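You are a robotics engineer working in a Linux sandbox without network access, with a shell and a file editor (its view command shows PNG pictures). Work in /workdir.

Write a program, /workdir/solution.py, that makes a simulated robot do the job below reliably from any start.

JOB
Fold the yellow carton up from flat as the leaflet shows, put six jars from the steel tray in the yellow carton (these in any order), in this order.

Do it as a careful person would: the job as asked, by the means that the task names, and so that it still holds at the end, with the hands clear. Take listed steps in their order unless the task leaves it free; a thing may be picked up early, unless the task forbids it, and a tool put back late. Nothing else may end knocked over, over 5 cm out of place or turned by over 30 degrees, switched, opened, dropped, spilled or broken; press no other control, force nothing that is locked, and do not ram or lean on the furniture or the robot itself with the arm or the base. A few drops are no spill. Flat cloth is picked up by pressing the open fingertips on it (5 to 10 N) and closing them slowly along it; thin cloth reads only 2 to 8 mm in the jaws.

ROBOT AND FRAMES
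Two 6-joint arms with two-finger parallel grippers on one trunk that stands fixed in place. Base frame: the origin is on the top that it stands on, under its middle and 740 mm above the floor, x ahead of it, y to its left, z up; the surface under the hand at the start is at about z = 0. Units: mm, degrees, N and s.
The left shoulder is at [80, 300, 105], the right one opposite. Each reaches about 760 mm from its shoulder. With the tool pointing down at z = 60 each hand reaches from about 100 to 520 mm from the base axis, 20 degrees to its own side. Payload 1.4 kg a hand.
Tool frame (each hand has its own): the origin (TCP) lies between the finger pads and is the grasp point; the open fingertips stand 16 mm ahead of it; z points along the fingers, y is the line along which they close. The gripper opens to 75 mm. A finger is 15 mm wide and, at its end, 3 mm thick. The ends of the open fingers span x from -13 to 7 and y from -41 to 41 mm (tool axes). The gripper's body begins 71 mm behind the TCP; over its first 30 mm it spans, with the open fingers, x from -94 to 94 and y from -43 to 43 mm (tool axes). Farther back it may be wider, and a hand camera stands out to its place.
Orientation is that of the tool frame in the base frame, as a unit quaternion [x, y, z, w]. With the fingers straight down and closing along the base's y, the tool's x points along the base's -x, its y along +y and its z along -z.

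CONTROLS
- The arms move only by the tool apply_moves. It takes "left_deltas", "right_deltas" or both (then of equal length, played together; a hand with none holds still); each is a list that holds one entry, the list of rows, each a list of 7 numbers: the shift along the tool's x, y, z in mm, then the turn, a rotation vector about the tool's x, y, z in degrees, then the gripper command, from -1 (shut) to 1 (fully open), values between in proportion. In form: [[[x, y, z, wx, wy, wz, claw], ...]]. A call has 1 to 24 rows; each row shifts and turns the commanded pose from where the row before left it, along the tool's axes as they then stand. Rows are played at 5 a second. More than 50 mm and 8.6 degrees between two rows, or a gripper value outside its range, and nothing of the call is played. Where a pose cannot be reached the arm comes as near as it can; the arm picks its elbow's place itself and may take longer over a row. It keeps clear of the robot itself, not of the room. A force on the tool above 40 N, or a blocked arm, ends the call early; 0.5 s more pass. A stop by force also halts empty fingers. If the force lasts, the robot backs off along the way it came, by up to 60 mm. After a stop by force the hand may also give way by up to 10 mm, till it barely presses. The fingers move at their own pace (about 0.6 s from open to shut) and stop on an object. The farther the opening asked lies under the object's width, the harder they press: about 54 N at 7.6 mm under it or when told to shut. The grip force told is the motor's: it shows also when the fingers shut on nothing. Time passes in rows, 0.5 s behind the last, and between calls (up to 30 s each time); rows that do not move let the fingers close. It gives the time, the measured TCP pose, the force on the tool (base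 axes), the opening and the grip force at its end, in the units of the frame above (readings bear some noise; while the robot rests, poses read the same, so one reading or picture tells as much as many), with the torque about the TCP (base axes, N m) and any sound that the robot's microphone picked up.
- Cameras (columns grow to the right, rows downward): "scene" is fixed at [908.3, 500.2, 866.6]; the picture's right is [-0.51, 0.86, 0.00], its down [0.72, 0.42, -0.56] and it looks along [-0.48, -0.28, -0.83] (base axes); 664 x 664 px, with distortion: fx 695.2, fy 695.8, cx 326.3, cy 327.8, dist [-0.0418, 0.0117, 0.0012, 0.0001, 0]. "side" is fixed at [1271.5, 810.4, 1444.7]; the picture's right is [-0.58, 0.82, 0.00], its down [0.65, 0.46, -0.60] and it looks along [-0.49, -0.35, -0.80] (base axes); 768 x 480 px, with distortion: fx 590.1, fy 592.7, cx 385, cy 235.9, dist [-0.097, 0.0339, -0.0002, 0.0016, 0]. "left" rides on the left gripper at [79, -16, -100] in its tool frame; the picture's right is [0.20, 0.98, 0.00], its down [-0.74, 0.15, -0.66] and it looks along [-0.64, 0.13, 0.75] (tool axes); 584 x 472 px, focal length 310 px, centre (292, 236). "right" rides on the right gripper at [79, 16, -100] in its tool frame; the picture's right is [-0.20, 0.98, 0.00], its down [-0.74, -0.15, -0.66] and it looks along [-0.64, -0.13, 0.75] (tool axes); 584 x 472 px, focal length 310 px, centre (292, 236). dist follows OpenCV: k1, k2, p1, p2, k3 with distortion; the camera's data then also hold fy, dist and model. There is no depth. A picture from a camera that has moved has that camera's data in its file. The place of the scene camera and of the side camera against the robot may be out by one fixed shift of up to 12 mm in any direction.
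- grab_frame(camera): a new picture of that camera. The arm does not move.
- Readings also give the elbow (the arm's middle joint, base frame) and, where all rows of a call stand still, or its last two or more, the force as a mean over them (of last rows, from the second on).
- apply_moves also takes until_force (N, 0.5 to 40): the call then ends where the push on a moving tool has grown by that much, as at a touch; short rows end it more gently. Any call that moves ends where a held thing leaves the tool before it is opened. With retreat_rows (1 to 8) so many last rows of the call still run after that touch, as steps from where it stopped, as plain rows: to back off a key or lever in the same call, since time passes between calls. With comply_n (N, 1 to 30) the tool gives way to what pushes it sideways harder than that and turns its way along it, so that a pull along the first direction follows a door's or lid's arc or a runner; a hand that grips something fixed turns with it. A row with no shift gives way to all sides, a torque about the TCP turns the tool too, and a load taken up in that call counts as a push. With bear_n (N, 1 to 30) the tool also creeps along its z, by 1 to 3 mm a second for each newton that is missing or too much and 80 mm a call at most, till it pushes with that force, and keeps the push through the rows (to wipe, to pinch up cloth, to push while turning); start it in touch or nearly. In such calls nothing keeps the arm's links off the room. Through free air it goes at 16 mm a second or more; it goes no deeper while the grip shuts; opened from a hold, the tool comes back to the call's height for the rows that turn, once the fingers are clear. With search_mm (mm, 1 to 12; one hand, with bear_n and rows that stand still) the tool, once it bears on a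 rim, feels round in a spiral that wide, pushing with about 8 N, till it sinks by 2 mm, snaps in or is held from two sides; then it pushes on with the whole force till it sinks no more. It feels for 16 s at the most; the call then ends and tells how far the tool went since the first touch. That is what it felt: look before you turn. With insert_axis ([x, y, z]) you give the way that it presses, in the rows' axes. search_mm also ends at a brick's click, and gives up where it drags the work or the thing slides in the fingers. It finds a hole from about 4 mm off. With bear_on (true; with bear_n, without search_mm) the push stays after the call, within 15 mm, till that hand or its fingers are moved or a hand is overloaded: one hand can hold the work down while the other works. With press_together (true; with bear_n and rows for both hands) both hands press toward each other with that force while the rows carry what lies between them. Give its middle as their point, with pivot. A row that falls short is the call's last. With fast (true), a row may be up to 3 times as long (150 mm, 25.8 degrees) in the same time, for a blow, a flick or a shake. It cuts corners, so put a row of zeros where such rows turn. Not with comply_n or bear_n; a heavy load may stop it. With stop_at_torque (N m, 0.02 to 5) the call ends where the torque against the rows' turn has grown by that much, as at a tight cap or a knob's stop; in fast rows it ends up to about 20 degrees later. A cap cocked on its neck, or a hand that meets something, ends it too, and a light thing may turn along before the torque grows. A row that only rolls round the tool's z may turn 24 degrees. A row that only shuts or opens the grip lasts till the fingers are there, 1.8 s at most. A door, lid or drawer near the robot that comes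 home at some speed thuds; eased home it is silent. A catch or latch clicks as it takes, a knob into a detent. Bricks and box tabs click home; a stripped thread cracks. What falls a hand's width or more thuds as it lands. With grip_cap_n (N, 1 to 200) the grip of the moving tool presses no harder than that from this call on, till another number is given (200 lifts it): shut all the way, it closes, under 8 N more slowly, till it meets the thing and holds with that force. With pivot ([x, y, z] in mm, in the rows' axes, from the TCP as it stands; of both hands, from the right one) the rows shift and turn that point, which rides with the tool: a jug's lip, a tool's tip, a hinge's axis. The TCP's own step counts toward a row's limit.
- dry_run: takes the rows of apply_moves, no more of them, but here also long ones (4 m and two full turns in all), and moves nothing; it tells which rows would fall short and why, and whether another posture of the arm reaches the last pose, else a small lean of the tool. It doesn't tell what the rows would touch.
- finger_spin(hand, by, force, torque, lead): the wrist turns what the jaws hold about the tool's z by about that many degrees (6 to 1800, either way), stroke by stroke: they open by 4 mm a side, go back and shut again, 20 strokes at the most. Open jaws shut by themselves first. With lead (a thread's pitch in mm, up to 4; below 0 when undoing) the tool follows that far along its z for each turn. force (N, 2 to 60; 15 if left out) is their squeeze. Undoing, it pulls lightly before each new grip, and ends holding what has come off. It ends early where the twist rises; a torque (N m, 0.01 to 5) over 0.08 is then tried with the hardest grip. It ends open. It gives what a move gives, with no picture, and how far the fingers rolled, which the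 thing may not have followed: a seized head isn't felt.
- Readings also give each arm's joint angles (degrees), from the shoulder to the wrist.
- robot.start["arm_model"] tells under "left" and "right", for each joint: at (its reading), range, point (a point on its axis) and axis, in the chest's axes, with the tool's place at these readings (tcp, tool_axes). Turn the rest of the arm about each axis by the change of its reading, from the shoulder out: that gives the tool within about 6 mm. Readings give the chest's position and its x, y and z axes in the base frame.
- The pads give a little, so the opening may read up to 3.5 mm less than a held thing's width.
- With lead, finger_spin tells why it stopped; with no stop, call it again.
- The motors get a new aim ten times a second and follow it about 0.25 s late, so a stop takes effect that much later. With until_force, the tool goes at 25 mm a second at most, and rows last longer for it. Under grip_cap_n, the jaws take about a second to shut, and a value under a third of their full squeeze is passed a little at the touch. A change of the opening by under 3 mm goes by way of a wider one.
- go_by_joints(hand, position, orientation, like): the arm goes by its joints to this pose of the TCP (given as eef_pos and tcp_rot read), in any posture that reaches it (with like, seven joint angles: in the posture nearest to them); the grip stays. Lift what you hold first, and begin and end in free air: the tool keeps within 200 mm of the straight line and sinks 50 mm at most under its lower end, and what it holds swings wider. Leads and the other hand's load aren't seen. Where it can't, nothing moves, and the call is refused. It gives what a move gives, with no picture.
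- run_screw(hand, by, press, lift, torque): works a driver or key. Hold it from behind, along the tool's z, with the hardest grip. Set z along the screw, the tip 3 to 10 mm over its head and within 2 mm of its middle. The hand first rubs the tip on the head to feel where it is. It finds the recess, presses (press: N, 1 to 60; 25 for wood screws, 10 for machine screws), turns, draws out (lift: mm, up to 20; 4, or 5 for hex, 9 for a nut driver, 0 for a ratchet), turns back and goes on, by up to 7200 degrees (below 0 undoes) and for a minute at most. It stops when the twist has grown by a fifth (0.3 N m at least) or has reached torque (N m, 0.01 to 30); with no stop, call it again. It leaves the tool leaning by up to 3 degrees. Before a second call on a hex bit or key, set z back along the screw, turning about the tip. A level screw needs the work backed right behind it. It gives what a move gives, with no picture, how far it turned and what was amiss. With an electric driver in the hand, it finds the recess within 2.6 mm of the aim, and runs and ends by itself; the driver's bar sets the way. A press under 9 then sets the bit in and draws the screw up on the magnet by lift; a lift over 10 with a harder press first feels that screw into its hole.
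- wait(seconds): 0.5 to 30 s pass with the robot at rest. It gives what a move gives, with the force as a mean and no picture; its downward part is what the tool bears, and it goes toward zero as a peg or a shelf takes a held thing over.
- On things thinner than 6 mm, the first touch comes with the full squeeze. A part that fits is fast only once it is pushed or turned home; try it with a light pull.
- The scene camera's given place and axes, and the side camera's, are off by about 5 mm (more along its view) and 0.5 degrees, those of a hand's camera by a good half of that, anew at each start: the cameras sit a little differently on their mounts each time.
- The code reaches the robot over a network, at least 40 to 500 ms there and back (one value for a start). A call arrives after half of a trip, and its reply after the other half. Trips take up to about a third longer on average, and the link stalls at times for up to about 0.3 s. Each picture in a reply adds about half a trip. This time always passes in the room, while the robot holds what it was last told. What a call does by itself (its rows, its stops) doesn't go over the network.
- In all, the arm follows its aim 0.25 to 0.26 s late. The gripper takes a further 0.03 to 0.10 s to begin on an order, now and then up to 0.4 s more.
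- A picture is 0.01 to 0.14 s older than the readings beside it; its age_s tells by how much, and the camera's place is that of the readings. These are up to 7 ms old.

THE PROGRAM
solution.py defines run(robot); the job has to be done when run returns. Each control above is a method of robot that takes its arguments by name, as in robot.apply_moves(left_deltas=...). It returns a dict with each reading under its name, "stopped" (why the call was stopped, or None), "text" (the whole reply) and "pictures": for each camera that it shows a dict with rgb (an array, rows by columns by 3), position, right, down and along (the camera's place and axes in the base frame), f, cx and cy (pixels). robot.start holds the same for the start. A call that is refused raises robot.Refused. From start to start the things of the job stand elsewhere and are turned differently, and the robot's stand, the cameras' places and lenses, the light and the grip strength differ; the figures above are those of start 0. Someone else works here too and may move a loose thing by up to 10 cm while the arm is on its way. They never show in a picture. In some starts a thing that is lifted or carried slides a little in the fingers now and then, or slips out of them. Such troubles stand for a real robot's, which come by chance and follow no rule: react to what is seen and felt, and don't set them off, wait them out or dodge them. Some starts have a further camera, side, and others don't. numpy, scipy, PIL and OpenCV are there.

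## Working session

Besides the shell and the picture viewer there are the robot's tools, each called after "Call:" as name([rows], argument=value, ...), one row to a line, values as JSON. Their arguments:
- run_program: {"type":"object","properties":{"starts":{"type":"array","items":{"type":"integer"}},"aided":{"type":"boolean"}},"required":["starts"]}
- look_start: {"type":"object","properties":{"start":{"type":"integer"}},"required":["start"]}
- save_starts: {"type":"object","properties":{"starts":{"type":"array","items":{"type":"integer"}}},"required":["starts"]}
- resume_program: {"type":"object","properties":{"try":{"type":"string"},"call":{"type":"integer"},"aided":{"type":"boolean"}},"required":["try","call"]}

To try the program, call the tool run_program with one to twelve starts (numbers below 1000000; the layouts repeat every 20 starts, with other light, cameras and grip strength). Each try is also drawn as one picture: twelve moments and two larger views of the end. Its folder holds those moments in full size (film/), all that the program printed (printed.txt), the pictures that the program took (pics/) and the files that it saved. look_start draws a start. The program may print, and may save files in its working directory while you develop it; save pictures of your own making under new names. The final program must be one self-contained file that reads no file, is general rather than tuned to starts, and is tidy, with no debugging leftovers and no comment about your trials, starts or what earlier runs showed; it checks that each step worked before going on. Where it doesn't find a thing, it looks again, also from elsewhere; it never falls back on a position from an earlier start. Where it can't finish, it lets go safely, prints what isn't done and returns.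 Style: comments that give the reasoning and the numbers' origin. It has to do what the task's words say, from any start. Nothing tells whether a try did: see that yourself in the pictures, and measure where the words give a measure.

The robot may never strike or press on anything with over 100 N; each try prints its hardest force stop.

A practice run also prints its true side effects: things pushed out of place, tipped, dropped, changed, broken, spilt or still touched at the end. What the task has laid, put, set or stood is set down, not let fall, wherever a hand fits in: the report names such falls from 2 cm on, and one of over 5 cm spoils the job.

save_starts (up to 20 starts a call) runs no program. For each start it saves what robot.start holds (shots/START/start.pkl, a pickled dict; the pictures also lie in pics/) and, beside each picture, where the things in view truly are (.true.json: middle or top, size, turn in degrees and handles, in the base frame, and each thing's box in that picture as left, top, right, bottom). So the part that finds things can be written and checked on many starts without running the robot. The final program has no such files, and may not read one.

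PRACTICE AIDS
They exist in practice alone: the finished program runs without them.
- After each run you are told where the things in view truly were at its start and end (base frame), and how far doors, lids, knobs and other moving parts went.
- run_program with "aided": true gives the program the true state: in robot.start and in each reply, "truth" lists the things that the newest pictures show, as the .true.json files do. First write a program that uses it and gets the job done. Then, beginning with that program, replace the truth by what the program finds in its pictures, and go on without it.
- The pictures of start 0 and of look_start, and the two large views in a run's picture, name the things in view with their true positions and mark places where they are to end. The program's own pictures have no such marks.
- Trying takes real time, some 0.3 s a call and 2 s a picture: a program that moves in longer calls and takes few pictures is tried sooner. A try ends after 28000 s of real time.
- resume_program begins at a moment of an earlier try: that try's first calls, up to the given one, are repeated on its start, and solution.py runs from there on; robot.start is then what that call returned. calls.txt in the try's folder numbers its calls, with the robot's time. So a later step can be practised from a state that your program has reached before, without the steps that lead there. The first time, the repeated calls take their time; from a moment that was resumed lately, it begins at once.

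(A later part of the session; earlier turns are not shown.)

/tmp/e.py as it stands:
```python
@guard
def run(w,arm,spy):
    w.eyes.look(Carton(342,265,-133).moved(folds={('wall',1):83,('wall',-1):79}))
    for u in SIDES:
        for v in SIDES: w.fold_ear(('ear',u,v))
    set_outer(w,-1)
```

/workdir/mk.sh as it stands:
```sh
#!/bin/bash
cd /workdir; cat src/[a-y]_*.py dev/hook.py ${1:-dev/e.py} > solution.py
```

```bash
cd /workdir && sed -n 1,260p src/e_see.py
```

```text
# ---------------------------------------------------------------- pictures

# What the open fingers and the gripper hide in the hand camera's picture (pixels).
FINGERS = np.array([(207, 160), (10, 320), (45, 472), (490, 472), (545, 405), (480, 305), (390, 192), (366, 188),
                    (334, 290), (334, 358), (282, 358), (278, 382), (186, 378), (224, 195)])
JAR_RADIUS, JAR_TOP = 26.5, 104  # with its lid, standing on the tray


class View:
    """A picture, freed of the lens's distortion, and its camera. arm_q: the arm's joints as read then."""

    def __init__(self, picture, arm_q):
        self.q, self.on_hand = arm_q, "dist" not in picture
        self.given = np.array(picture["position"], float), np.column_stack([picture[k] for k in ("right", "down", "along")])
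        self.place, self.axes = self.given
        self.focal = np.array([picture["f"], picture.get("fy", picture["f"])])
        self.centre = np.array([picture["cx"], picture["cy"]])
        rgb = np.ascontiguousarray(picture["rgb"])
        if not self.on_hand:
            matrix = np.vstack([np.column_stack([np.diag(self.focal), self.centre]), Z])
            rgb = cv2.undistort(rgb, matrix, np.array(picture["dist"], float))
        self.rgb = cv2.GaussianBlur(rgb.astype(np.float32), (0, 0), 0.6)
        r, g, b = np.moveaxis(self.rgb, 2, 0)
        bright = self.rgb.max(2) + 15
        # Ratios of colours hardly change in shadow. The card reads about 0.7, what is in the jars 0.25 to 0.55,
        # the table and floor 0.1 at most.
        self.tint = (np.minimum(r, 1.2 * g) - b) / bright
        self.yellow = np.clip((self.tint - 0.38) / 0.2, -1, 1)
        self.red = (r - np.maximum(g, b)) / bright
        self.hue = (g - b) / (abs(r - np.minimum(g, b)) + 10)  # near 0.1 on the lids, 0.4 on orange
        least = np.interp(r, (225, 250), (0.22, 0.07))  # the lamp's glare turns a lid pale pink
        self.lid = np.clip(np.minimum((self.red - least) / 0.12, (0.29 - self.hue) / 0.1), -1, 1)
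        self.light = np.log(r + g + b + 30)
        self.hidden = np.zeros(r.shape, np.uint8)
        if self.on_hand:
            cv2.fillPoly(self.hidden, [FINGERS], 1)

    def mount(self, arm, error):
        """Puts the camera where it truly is. error: shift (mm) and turn (degrees) in its own axes."""
        place, axes = self.given
        self.place, self.axes = place + axes @ error[:3], axes @ from_rotvec(error[3:])
        if self.on_hand:
            (p, R), true = forward(self.q), arm.pose(self.q)
            self.place, self.axes = true.p + true.R @ R.T @ (self.place - p), true.R @ R.T @ self.axes
        return self

    def pixels(self, points):
        local = (points - self.place) @ self.axes
        return local[..., :2] / np.maximum(local[..., 2:], 1) * self.focal + self.centre

    def rays(self, pixels):
        flat = (pixels - self.centre) / self.focal
        return flat @ self.axes[:, :2].T + self.axes[:, 2]

    def ground(self, pixels, z=0):
        rays = self.rays(pixels)
        return self.place + rays * (z - self.place[2]) / rays[..., 2:]

    def sample(self, image, pixels):
        """The image's values at rows of pixels; NaN where they are hidden or out of the picture."""
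        pixels = np.clip(pixels, -9, 9999).astype(np.float32)
        values = cv2.remap(image, pixels, None, cv2.INTER_LINEAR, borderMode=cv2.BORDER_REPLICATE)
        values[cv2.remap(self.hidden, pixels, None, cv2.INTER_NEAREST, borderValue=1) > 0] = np.nan
        return values

    def from_above(self, image, xs, ys, z=0):
        """The image laid out on the plane at height z: a row for each x, a column for each y."""
        points = np.stack(np.broadcast_arrays(xs[:, None], ys, z), -1)
        ahead = (points - self.place) @ self.axes[:, 2] > 20
        return np.where(ahead, self.sample(image, self.pixels(points)), np.nan)

    def drop_floor(self, edge):
        """The floor beyond the table's edge is red too. Against it, a lid is half as bright again and 0.1 warmer in hue."""
        beyond = self.ground(np.moveaxis(np.indices(self.lid.shape)[::-1], 0, -1))[..., 1] - edge
        floor = (beyond > 0) & (beyond < 150) & (self.lid > 0)
        if floor.sum() > 4000:
            brighter = self.rgb[..., 0] / np.median(self.rgb[floor, 0]) - 1.2
            warmer = self.hue - np.median(self.hue[floor]) - 0.05
            self.lid = np.where(beyond > -15, np.minimum(self.lid, np.maximum(-1, 5 * brighter + 16 * warmer)), self.lid)
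        return self

    def hide_rod(self, a, b, radius):
        ends = np.round(self.pixels(np.array([a, b]))).astype(int).tolist()
        depth = min((a - self.place) @ self.axes[:, 2], (b - self.place) @ self.axes[:, 2])
        if depth > 60:
            cv2.line(self.hidden, *ends, 1, int(2 * radius * self.focal[0] / depth) + 1)

    def hide(self, arm, jars=(), leaflet=None):
        """Marks what the arm and the jars may cover, and the leaflet, whose drawings are yellow too."""
        p, R, points, _ = chain(self.q + arm.zero)
        p, points = p + arm.shift, points + arm.shift
        self.hide_rod(BASE + 30 * Z, points[1], 52)
        if not self.on_hand:
            body = p + R @ [-44, 0, -85]
            for a, b, radius in zip(points[1:5], [*points[2:5], body], (48, 48, 58, 52)):
                self.hide_rod(a, b, radius)
            self.hide_rod(body, p + R @ CAMERA, 22)
            for side in SIDES:
                self.hide_rod(p + R @ [-40, 45 * side, -70], p + R @ [-5, 38 * side, 8], 18)
            self.hide_rod(p + R @ [-40, -45, -70], p + R @ [-40, 45, -70], 36)
        for jar in jars:
            self.hide_rod(np.r_[jar, 20], np.r_[jar, JAR_TOP - 10], JAR_RADIUS + 7)
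        if leaflet is not None and not self.on_hand:
            face = placed([[-215, 90, 10], [215, 90, 10], [215, -60, 270], [-215, -60, 270]], leaflet[None])[0]
            cv2.fillPoly(self.hidden, [np.round(self.pixels(face)).astype(np.int32)], 1)
        return self


def settle(residuals, x, prior, sigma, scale):
    """Least squares that gives little weight to residuals far over scale, with a prior on each number."""
    r, step = residuals(x), np.zeros(len(x))
    J = np.column_stack([(residuals(x + 0.01 * way) - r) / 0.01 for way in np.eye(len(x))])
    for _ in range(6):
        weight = 0.15 / (scale ** 2 + (r + J @ step) ** 2)  # neighbouring points on an edge share their error
        step = -np.linalg.solve(J.T * weight @ J + np.diag(sigma ** -2.), J.T * weight @ r + (x - prior) / sigma ** 2)
    return x + step


def crossing(values, steps):
    """For each row, the step at which it best parts into positive before and negative after; else NaN."""
    k = np.minimum(np.cumsum(np.nan_to_num(values), 1).argmax(1), len(steps) - 2)
    before, after = values[np.arange(len(k)), k], values[np.arange(len(k)), k + 1]
    return np.where((before > 0) & (after < 0), steps[k] + (steps[1] - steps[0]) * before / (before - after + 1e-9), np.nan)


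# ---------------------------------------------------------------- finding the carton

def faces(carton):
    """The panels' corners (padded to five) and normals in the base frame."""
    corners, normals = zip(*carton.panels().values())
    corners = np.array([np.vstack([c, c[:5 - len(c)]]) for c in corners])
    return carton.world(corners), np.array(normals) @ rot(Z, carton.place[2]).T


def first_hit(view, pixels, corners, normals):
    """The depth at which each pixel's ray first meets the card; infinite where it passes by."""
    rays = view.rays(pixels)
    depth = np.einsum("pi,pi->p", corners[:, 0] - view.place, normals) / (rays @ normals.T + 1e-9)
    sides = np.cross(corners - view.place, np.roll(corners, -1, 1) - view.place)
    turns = np.einsum("ni,pki->npk", rays, sides)
    inside = (turns >= -1e-6).all(2) | (turns <= 1e-6).all(2)
    return np.where(inside & (depth > 0), depth, np.inf).min(1)


class Edges:
    """Points on the carton's visible edges, each matched to the place in a picture where that edge lies.
    Against the background that is where the yellow ends; card against card shows as a change of shade."""

    def __init__(self, view, carton, radius, shades=False):
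        corners, normals = faces(carton)
        lengths = norm(np.roll(corners, -1, 1) - corners)
        spots = np.array([(p, k, (i + 0.5) / n) for (p, k), length in np.ndenumerate(lengths)
                          for n in [int(length / 11 + 0.3)] for i in range(n)])
        self.view, self.panel, self.corner, self.share = view, spots[:, 0].astype(int), spots[:, 1].astype(int), spots[:, 2:]
        self.face = np.zeros((len(spots), 1))
        points = self.points(corners, normals)
        at = view.pixels(points)
        along = view.pixels(corners[self.panel, (self.corner + 1) % 5]) - at
        across = unit(along[:, ::-1] * [1, -1] + 1e-9)
        inward = view.pixels(corners.mean(1)[self.panel]) - at
        across *= -np.sign((across * inward).sum(1) + 1e-9)[:, None]
        depth = (points - view.place) @ view.axes[:, 2]
        seen = (depth > 40) & (first_hit(view, at, corners, normals) > depth - 5)
        free = [np.isinf(first_hit(view, at + far * across, corners, normals)) for far in (1.5, 3.5, radius)]
        outline = seen & np.all(free, 0)
        # Of the card's two faces, the one that stands farther out in the picture makes the outline.
        lean = ((view.pixels(points + normals[self.panel]) - at) * across).sum(1)
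        self.face = (np.sign(lean) * outline * CARD / 2)[:, None]
        at = view.pixels(self.points(corners, normals))
        steps = np.linspace(-radius, radius, int(min(4 * radius, 60)) + 1)
        lines = at[:, None] + steps[:, None] * across[:, None]
        yellow = view.sample(view.yellow, lines)
        offset = crossing(yellow, steps)
        outline &= np.isfinite(yellow[:, len(steps) // 2])
        self.good = outline & np.isfinite(offset)
        self.found, self.sought = self.good.sum(), outline.sum()
        self.weight = np.ones(len(at))
        if shades:
            slope = abs(np.gradient(view.sample(view.light, lines), steps, axis=1))
            k = np.nan_to_num(slope * np.exp(-(steps / radius) ** 2)).argmax(1)
            shaded = seen & ~np.any(free, 0) & (slope[np.arange(len(k)), k] > 0.08) & (yellow.min(1) > -0.5)
            offset[shaded], self.weight[shaded] = steps[k][shaded], 0.5
            self.good |= shaded
        self.across, self.target = across, at + np.nan_to_num(offset)[:, None] * across

    def points(self, corners, normals):
        a, b = corners[self.panel, self.corner], corners[self.panel, (self.corner + 1) % 5]
        return a + (b - a) * self.share + self.face * normals[self.panel]

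    def residuals(self, corners, normals):
        off = self.view.pixels(self.points(corners, normals)) - self.target
        return ((off * self.across).sum(1) * self.weight)[self.good]


SHRINK = 3  # the coarse search works on a picture this many times smaller


def silhouette(view, carton, shrink=1):
    image = np.zeros(np.array(view.hidden.shape) // shrink, np.uint8)
    for outline in (view.pixels(faces(carton)[0]) + 0.5) / shrink - 0.5:
        cv2.fillConvexPoly(image, np.round(outline * 16).astype(np.int32), 1, shift=4)
    return image


def coarse_place(view, carton, shift, turn):
    """The place within shift (mm) and turn (degrees) of the carton's at which it covers the most yellow."""
    evidence = view.yellow * (view.hidden == 0)
    evidence = cv2.resize(evidence, tuple(np.array(evidence.shape[::-1]) // SHRINK), interpolation=cv2.INTER_AREA)
    middle = view.pixels(carton.world([0, 0, 0]))
    pad = int(shift * view.focal[0] / norm(carton.world([0, 0, 0]) - view.place) / SHRINK) + 1
    evidence = np.pad(evidence, pad)
    best = []
    for yaw in carton.place[2] + np.arange(-turn, turn + 1, 6):
        image = silhouette(view, carton.moved([*carton.place[:2], yaw]), SHRINK)
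        x, y, w, h = cv2.boundingRect(image)
        scores = cv2.matchTemplate(evidence[y:y + h + 2 * pad, x:x + w + 2 * pad],
                                   image[y:y + h, x:x + w].astype(np.float32), cv2.TM_CCORR)
        # Where the arm hides much, many places score alike; then the nearest is meant.
        scores -= 0.3 * np.hypot(*(np.indices(scores.shape) - pad)) + 0.1 * abs(yaw - carton.place[2])
        _, score, _, at = cv2.minMaxLoc(scores)
        best.append((score, *view.ground(middle + (np.array(at) - pad) * SHRINK)[:2], yaw))
    return carton.moved(max(best)[1:])


def fit_carton(views, carton, loose=None, radii=(10, 5, 3)):
    """Refines the place, and the folds in loose (crease: how far off it may be), on the edges in these pictures.
    Also gives the share of the outline that the first of them confirms."""
    loose = loose or {}
    prior = x = np.r_[carton.place, [carton.folds[crease] for crease in loose]]
    sigma = np.array([30, 30, 10, *loose.values()], float)

    def model(x):
        return carton.moved(x[:3], zip(loose, x[3:]))

    def residuals(x):
        panels = faces(model(x))
        return np.concatenate([e.residuals(*panels) / (1 + e.view.on_hand) for e in edges])

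    for radius in radii:  # the hand's camera shows things about twice as large
        edges = [Edges(view, model(x), radius * (1 + view.on_hand), shades=bool(loose) and radius < 6) for view in views]
        x = settle(residuals, x, prior, sigma, radius / 5)
    edges = Edges(views[0], model(x), 2.5)
    return model(x), edges.found / max(edges.sought, 40)


def covered(view, carton):
    """How much more yellow than other things the carton's outline takes in (square mm)."""
    area = (view.focal[0] / norm(carton.world([0, 0, 0]) - view.place)) ** 2  # pixels to a square mm
    return view.yellow[(silhouette(view, carton) > 0) & (view.hidden == 0)].sum() / area


def likeliest(views, carton, options, shift):
    """Of the carton as expected and these other folds, the one that covers the most yellow; the expected folds
    win a near tie. A great flap that stands otherwise misleads about the place, so that is sought again within shift."""
    carton = fit_carton(views, carton, radii=(6, 3))[0]
    scored = []
    for folds in [{}] + options:
        other = carton.moved(folds=folds)
        if shift:
            other = fit_carton(views, coarse_place(views[0], other, shift, 6), radii=(6, 3))[0]
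```

```bash
cd /workdir && cat dev/hook.py; cat S; cat dev/t31.py; ls runs | tail -30; ls dev
```

```text
# ======== dev hooks
import pickle, os, time, traceback, sys
np.set_printoptions(precision=1, suppress=True, linewidth=200)
T0=time.time(); LOG=None; H={}; cv2.setNumThreads(1)
def log(*a):
    global LOG
    if LOG is None: LOG=open('log.txt','a')
    print(*a,file=LOG,flush=True)
NAMES={'front wall':('wall',1),'back wall':('wall',-1)}
for _n,_u in (('left',1),('right',-1)):
    NAMES.update({f'{_n} front ear':('ear',_u,1),f'{_n} back ear':('ear',_u,-1),f'{_n} outer wall':('outer',_u),f'{_n} wall top':('top',_u),f'{_n} inner wall':('inner',_u)})
def short(k): return k[0][0]+''.join('+' if x>0 else '-' for x in k[1:])
def fstr(f): return ' '.join(f'{short(k)}{f[k]:.0f}' for k in CREASES if k in f and abs(f[k])>2.5)
def ii(v): return str(np.round(v).astype(int).tolist()).replace(' ','')
def truth_of(things):
    T={t['name'].replace('yellow carton','').strip():t for t in things or []}
    if '' not in T: return None
    return np.array([*T['']['centre'][:2],wrap(T['']['yaw']-180.)]),{NAMES[k]:t['now'] for k,t in T.items() if k in NAMES},T['']['centre'][2],T['']['tilt']
def tstr(t): return f"| {ii(t[0])}"+(f' z{t[2]:.0f}' if t[2]>2.5 else '')+(f' T{t[3]}' if t[3] else '')+' '+fstr(t[1]) if t else ''
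def dump(name,o):
    with open(name,'ab') as fh: pickle.dump(o,fh)
def estate():
    e=H.get('eyes'); d={k:v for k,v in vars(e).items() if k not in('arm','view','carton')} if e else {}
    if e and hasattr(e,'carton'): d['carton']=(e.carton.place,e.carton.folds)
    return d
class Spy:
    def __init__(s,r): s.r=r; s.start=r.start; s.n=0; s.last=r.start; s.Refused=getattr(r,'Refused',ZeroDivisionError); s.prev=None
    def __getattr__(s,name):
        def f(**k):
            a=H['arm']; st=dict(n=s.n,aim_q=s.prev,zero=a.zero,shift=a.shift,eyes=estate(),locked=set(getattr(H.get('folder'),'clicked',())),home=getattr(H.get('packer'),'home',None))
            dump('state.pkl',st)
            o=getattr(s.r,name)(**k); s.n+=1; s.last=o
            if name=='grab_frame':
                if 'pictures' in o:
                    p=dict(o['pictures'][k['camera']]); p['rgb']=cv2.imencode('.jpg',p['rgb'][:,:,::-1],[1,97,cv2.IMWRITE_JPEG_SAMPLING_FACTOR,cv2.IMWRITE_JPEG_SAMPLING_FACTOR_444])[1]
                    dump('shots.pkl',dict(st,cam=k['camera'],n=s.n,pic=p,q=a.q,gap=a.gap,truth=o.get('truth')))
            else:
                c=a.clicks; a.read(o); a.clicks=c; s.prev=(a.aim_q,a.aim_gap) if not o['stopped'] else (a.q,a.aim_gap)
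                fr=[x for x in traceback.extract_stack()[:-1] if x.name not in('play','wait','f','<module>','<lambda>','g')]
                extra=[l[:110] for l in o['text'].split('\n') if l and not l.startswith(('left_','right_','chest','clock','left joints allow','right joints allow'))]
                if H.get('end') and o.get('truth'): log(s.n,section(a,o),*[x[-60:] for x in extra if 'so far' not in x]); return o
                log(s.n,f"{o['clock']:.0f}s",fr[-1].name,ii(a.now.p),'e'+ii(a.now.p-a.aim.p),'f'+ii(a.force),f'g{a.gap}',tstr(truth_of(o.get('truth'))),*extra)
            return o
        return f
def section(a,o):
    t=truth_of(o['truth']); side=H['end']; old=H.setdefault('tf',{}); old.update(t[1]); c=Carton(*(t[0]+H['off']),{**dict.fromkeys(CREASES,0.),**old})
    for k in end_creases(side): c.folds[k]=float(old.get(k,0))
    Rz=rot(Z,c.place[2]); loc=lambda p:(p-[*c.place[:2],0])@Rz; h=c.hinge(('outer',side)); inn=c.hinge(('inner',side)); out,up=inn.flap(c.folds['inner',side])
    w=a.now; ax=-(Rz.T@w.R[:,2]); lean=angle(ax[2],ax@h.out); sg=np.sign((Rz.T@w.R[:,1])@h.flap(lean)[1])
    tips=[loc(w.p+w.R@[0,f*sg*a.gap/2,TIP])-[0,0,t[2]-1.5] for f in(-1,1)]
    p0=H.setdefault('p0',c.place.copy()); e=Rz.T@(w.p-a.aim.p)
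    S=' '.join(f"{n}(r{(p-inn.point)@out:.0f} n{-(p-inn.point)@up:.0f})" for n,p in zip('AB',tips))
    return f"o{c.folds['outer',side]:.0f} t{c.folds['top',side]:.0f} i{c.folds['inner',side]:.0f} L{lean:.0f} g{a.gap:.0f}/{o['left_grasp_force']:.0f} {S} Ax{-(tips[0]-h.point)@h.out:.0f} z{tips[0][2]:.0f} e[{-e@h.out:.0f},{e[2]:.0f}] in{-(Rz.T@np.r_[(c.place-p0)[:2],0])@h.out:.0f}"+(f' T{t[3]}' if t[3] else '')
def wrapm(cls,name,after=None,before=None):
    f=getattr(cls,name)
    def g(self,*a,**k):
        if before: before(self,*a)
        t=time.process_time()
        try: r=f(self,*a,**k)
        except Trouble as e:
            if not getattr(e,'seen',0): log('  TROUBLE',name,e); e.seen=1
            raise
        if after: after(self,r,time.process_time()-t,*a)
        return r
    setattr(cls,name,g)
def _match(e,r,dt,guess,creases=(),more=()):
    c,sh=r; o=H['spy'].last; t=truth_of(o.get('truth')); d=''
    if t:
        off=c.place-t[0]; off[2]=wrap(off[2]); off=off-H.get('off',0)
        d='err'+ii(off)+' '+' '.join(f'{short(k)}:{c.folds[k]-v:.0f}' for k,v in t[1].items() if abs(c.folds[k]-v)>5)
        J=np.array([x['centre'][:2] for x in o['truth'] if x['name']=='jar'])
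        if 'packer' in H and len(J) and len(e.jars): d+=' jars '+' '.join(ii(j)+ii(j-J[norm(J-j).argmin()]-H.get('off',np.zeros(3))[:2]) for j in e.jars)+' '.join('DOWN'+ii(np.r_[x['centre']]+H.get('off',0))+f"t{x['tilt']}y{x['yaw']}" for x in o['truth'] if x['name']=='jar' and x['tilt']>3)
    log(f'  {H["spy"].n} see',ii(c.place),fstr(c.folds) if creases else '',f'sh{sh:.2f} j{len(e.jars)} moved{ii(c.place-guess.place)} {dt:.1f}s',d)
def _survey(e,r,dt):
    t=truth_of(H['spy'].last.get('truth')) or truth_of(H['spy'].start.get('truth'))
    if t: H['off']=e.off=(e.carton.place-t[0])*[1,1,0]
    log('SURVEY',e.carton.place,'off',H.get('off'),'zero',e.arm.zero,e.arm.shift,e.errors,'edge',round(e.edge),'leaf',e.leaflet,'tray',e.tray,len(e.jars),f'{dt:.1f}s')
wrapm(Eyes,'match',_match); wrapm(Eyes,'survey',_survey)
for _c,_ns in ((Folder,'raise_wall fold_ear lift_end lock_end'),(Work,'push carry'),(Packer,'draw_tray return_tray move_jar right_jar')):
    for _n in _ns.split(): wrapm(_c,_n,before=lambda s,*a,_n=_n: log('>>',_n,*[short(x) if isinstance(x,tuple) else ii(x) if isinstance(x,np.ndarray) and x.ndim==1 else '' for x in a],f'@{H["spy"].n} cpu{time.process_time():.0f}'))
wrapm(Work,'bring',lambda s,r,dt,*a: log('  style',r,'cost',a[0](s.carton.place[None])[0].round()))
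wrapm(Packer,'take_stock',lambda s,r,dt,*a: log('  tray',ii(s.eyes.tray),'packed',len(s.packed())))
wrapm(Packer,'plan_jar',lambda s,r,dt,*a: log('  plan room',round(r[0]),*(['tilt',round(np.degrees(np.arccos(-r[1][0].R[2,2]))),'slot',ii(r[1][2].p),'top',round(r[1][1][-1].p[2])] if r[1] else []),f'{dt:.1f}s'))
def _search(e,r,dt):
    T=H.get('alltruth',{}); log('  SEARCH jars',*[ii(j) for j in e.jars],'fallen',*[ii(l) for l in e.fallen],f'{dt:.1f}s')
wrapm(Eyes,'search',_search)
def _pr(s,r,dt,lie):
    if r: log('  righting grip',ii(r[0].p),'z',(r[0].R[:,2]*10).round().astype(int),'gap',round(r[0].gap),'q',ii(s.arm.joints(r[0].p,r[0].R)),'-> ',ii(r[1].p),'z',(r[1].R[:,2]*10).round().astype(int),'q',ii(s.arm.joints(r[1].p,r[1].R)),f'{dt:.1f}s')
    else: log('  TROUBLE no righting plan',f'{dt:.1f}s')
wrapm(Packer,'plan_righting',_pr)
wrapm(Eyes,'sees_lid',lambda s,r,dt,*a: r or log('  TROUBLE lid unseen'))
wrapm(Eyes,'in_place',lambda s,r,dt,*a: r or log('  TROUBLE in_place shifted'))
wrapm(Work,'shove',before=lambda s,*a: log('  shove',ii(a[1]),ii(a[2])))
def _sec(s,side,*a): H['end']=side; H.pop('p0',None); H['tf']={}
def _unsec(*a): H['end']=None
wrapm(Folder,'roll_end',before=_sec); wrapm(Work,'let_go',before=_unsec); wrapm(Arm,'withdraw',before=_unsec)
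def load_all(name):
    L=[]
    with open(name,'rb') as fh:
        try:
            while 1: L.append(pickle.load(fh))
        except EOFError: return L
def run(robot):
    spy=H['spy']=Spy(robot); arm=H['arm']=Arm(spy); eyes=H['eyes']=Eyes(arm); spy.prev=(arm.aim_q,arm.aim_gap)
    try:
        folder=H['folder']=Folder(arm,eyes)
        if spy.start['clock']>0:
            RESUME=H['resume']=min(RESUMES,key=lambda r:abs(spy.start['clock']-[float(l.split()[1]) for l in open(f'/workdir/runs/{r[0]}/calls.txt') if l.split()[0]==str(r[1])][0]))
            h=[h for h in load_all(f'/workdir/runs/{RESUME[0]}/state.pkl') if h['n']==RESUME[1]][0]
            spy.n=h['n']; spy.prev=(arm.aim_q,arm.aim_gap)=h['aim_q']; arm.zero,arm.shift=h['zero'],h['shift']; vars(eyes).update(h['eyes']); eyes.carton=Carton(*eyes.carton[0],eyes.carton[1])
            folder.clicked=h['locked']|globals().get('LOCKED',set()); H['off']=getattr(eyes,'off',np.zeros(3)); log('resumed',RESUME,ii(arm.now.p-arm.aim.p))
            globals().get('first',lambda *a:0)(arm,eyes,folder)
        else: eyes.survey()
        folder.fold(); log('FOLDED')
        H['packer']=Packer(arm,eyes); H['packer'].pack(); log('DONE')
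    except Exception as e:
        log('FAIL',[(x.name,x.lineno) for x in traceback.extract_tb(e.__traceback__)[1:] if x.name not in('g','<lambda>')],repr(e))
    log('real',round(time.time()-T0),'cpu',round(time.process_time()))
#!/bin/bash
# one-line story of each start of the latest run
r=${1:-$(ls /workdir/runs | tail -1 | cut -c1-3)}
python3 - $r <<'P'
import sys,glob,re
ab={'push':'P','carry':'C','raise_wall':'w','fold_ear':'e','lift_end':'l','lock_end':'k','draw_tray':'T','return_tray':'R','move_jar':'j','right_jar':'U'}
for d in sorted(glob.glob(f'/workdir/runs/{sys.argv[1]}_*')):
    o=''; 
    for l in open(d+'/log.txt'):
        w=l.split()
        if l.startswith('>>'): o+=' '+ab.get(w[1],w[1])+(re.search(r'@(\d+)',l)[1])
        elif 'TROUBLE' in l: o+='!('+' '.join(w[2:])[:40]+')'
        elif 'click' in l: o+='*'*l.count('click')
        elif 'stopped' in l: o+='~' if 'left the tool' in l else '#'
        elif 'heard' in l: o+='{'+l.split('heard:')[1].strip()[:12]+'}'
        elif w and w[0] in('DONE','FAIL','real','FOLDED'): o+=' '+(l.strip()[-100:])
    print(d.split('/')[-1],o)
P
import glob,re,sys
tot=0
for d in sorted(sum([glob.glob(f'/workdir/runs/{r}*') for r in sys.argv[1:]],[])):
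    T=open(d+'/log.txt').read().split('>> lock_end'); k=0
    for i,b in enumerate(T[1:]):
        L=[l for l in b.split('\n') if re.match(r'\d+ o-?\d+ t',l)]
        if not L: continue
        tot+=1; ok='click' in b.split('FOLDED')[0]; t0=int(re.search(r' t(-?\d+)',L[0])[1])
        w=re.findall(r'see .* w\+(\d+) w-(\d+)',T[i]); 
        if not ok or t0>15:
            f=lambda l:''.join(re.match(r'\d+ (o\S+) (t\S+) (i\S+)',l).groups())+'/'+l.split(' in')[1].split()[0]+('#' if 'limit' in l else '')
            print(d.split('/')[-1].replace('_start','/'),L[0].split()[0],'OK' if ok else 'no',*map(f,L[:1]+L[2:8]))
print(tot)
035_start102
035_start103
035_start104
035_start105
035_start106
035_start107
035_start108
035_start109
036_start110
036_start111
036_start112
036_start113
036_start114
036_start115
036_start116
036_start117
036_start118
036_start119
037_start115
037_start117
037_start120
037_start121
037_start122
037_start123
037_start124
037_start125
037_start126
037_start127
037_start128
037_start129
cal1.py
cal2.pkl
cal2.py
cal3.py
catches.py
drop.py
e.py
hook.py
k.py
kp.py
lib0.py
lift.py
lock.py
locks.py
mock.py
mont.py
p.py
phys.py
r.py
state.pkl
state2.pkl
t1.py
t10.py
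t11.py
t12.py
t13.py
t14.py
t15.py
t16.py
t17.py
t18.py
t19.py
t2.py
t20.py
t21.py
t22.py
t23.py
t24.py
t25.py
t26.py
t27.py
t28.py
t29.py
t3.py
t30.py
t31.py
t32.py
t4.py
t5.py
t6.py
t7.py
t8.py
t9.py
top.py
x.py
x0.py
```

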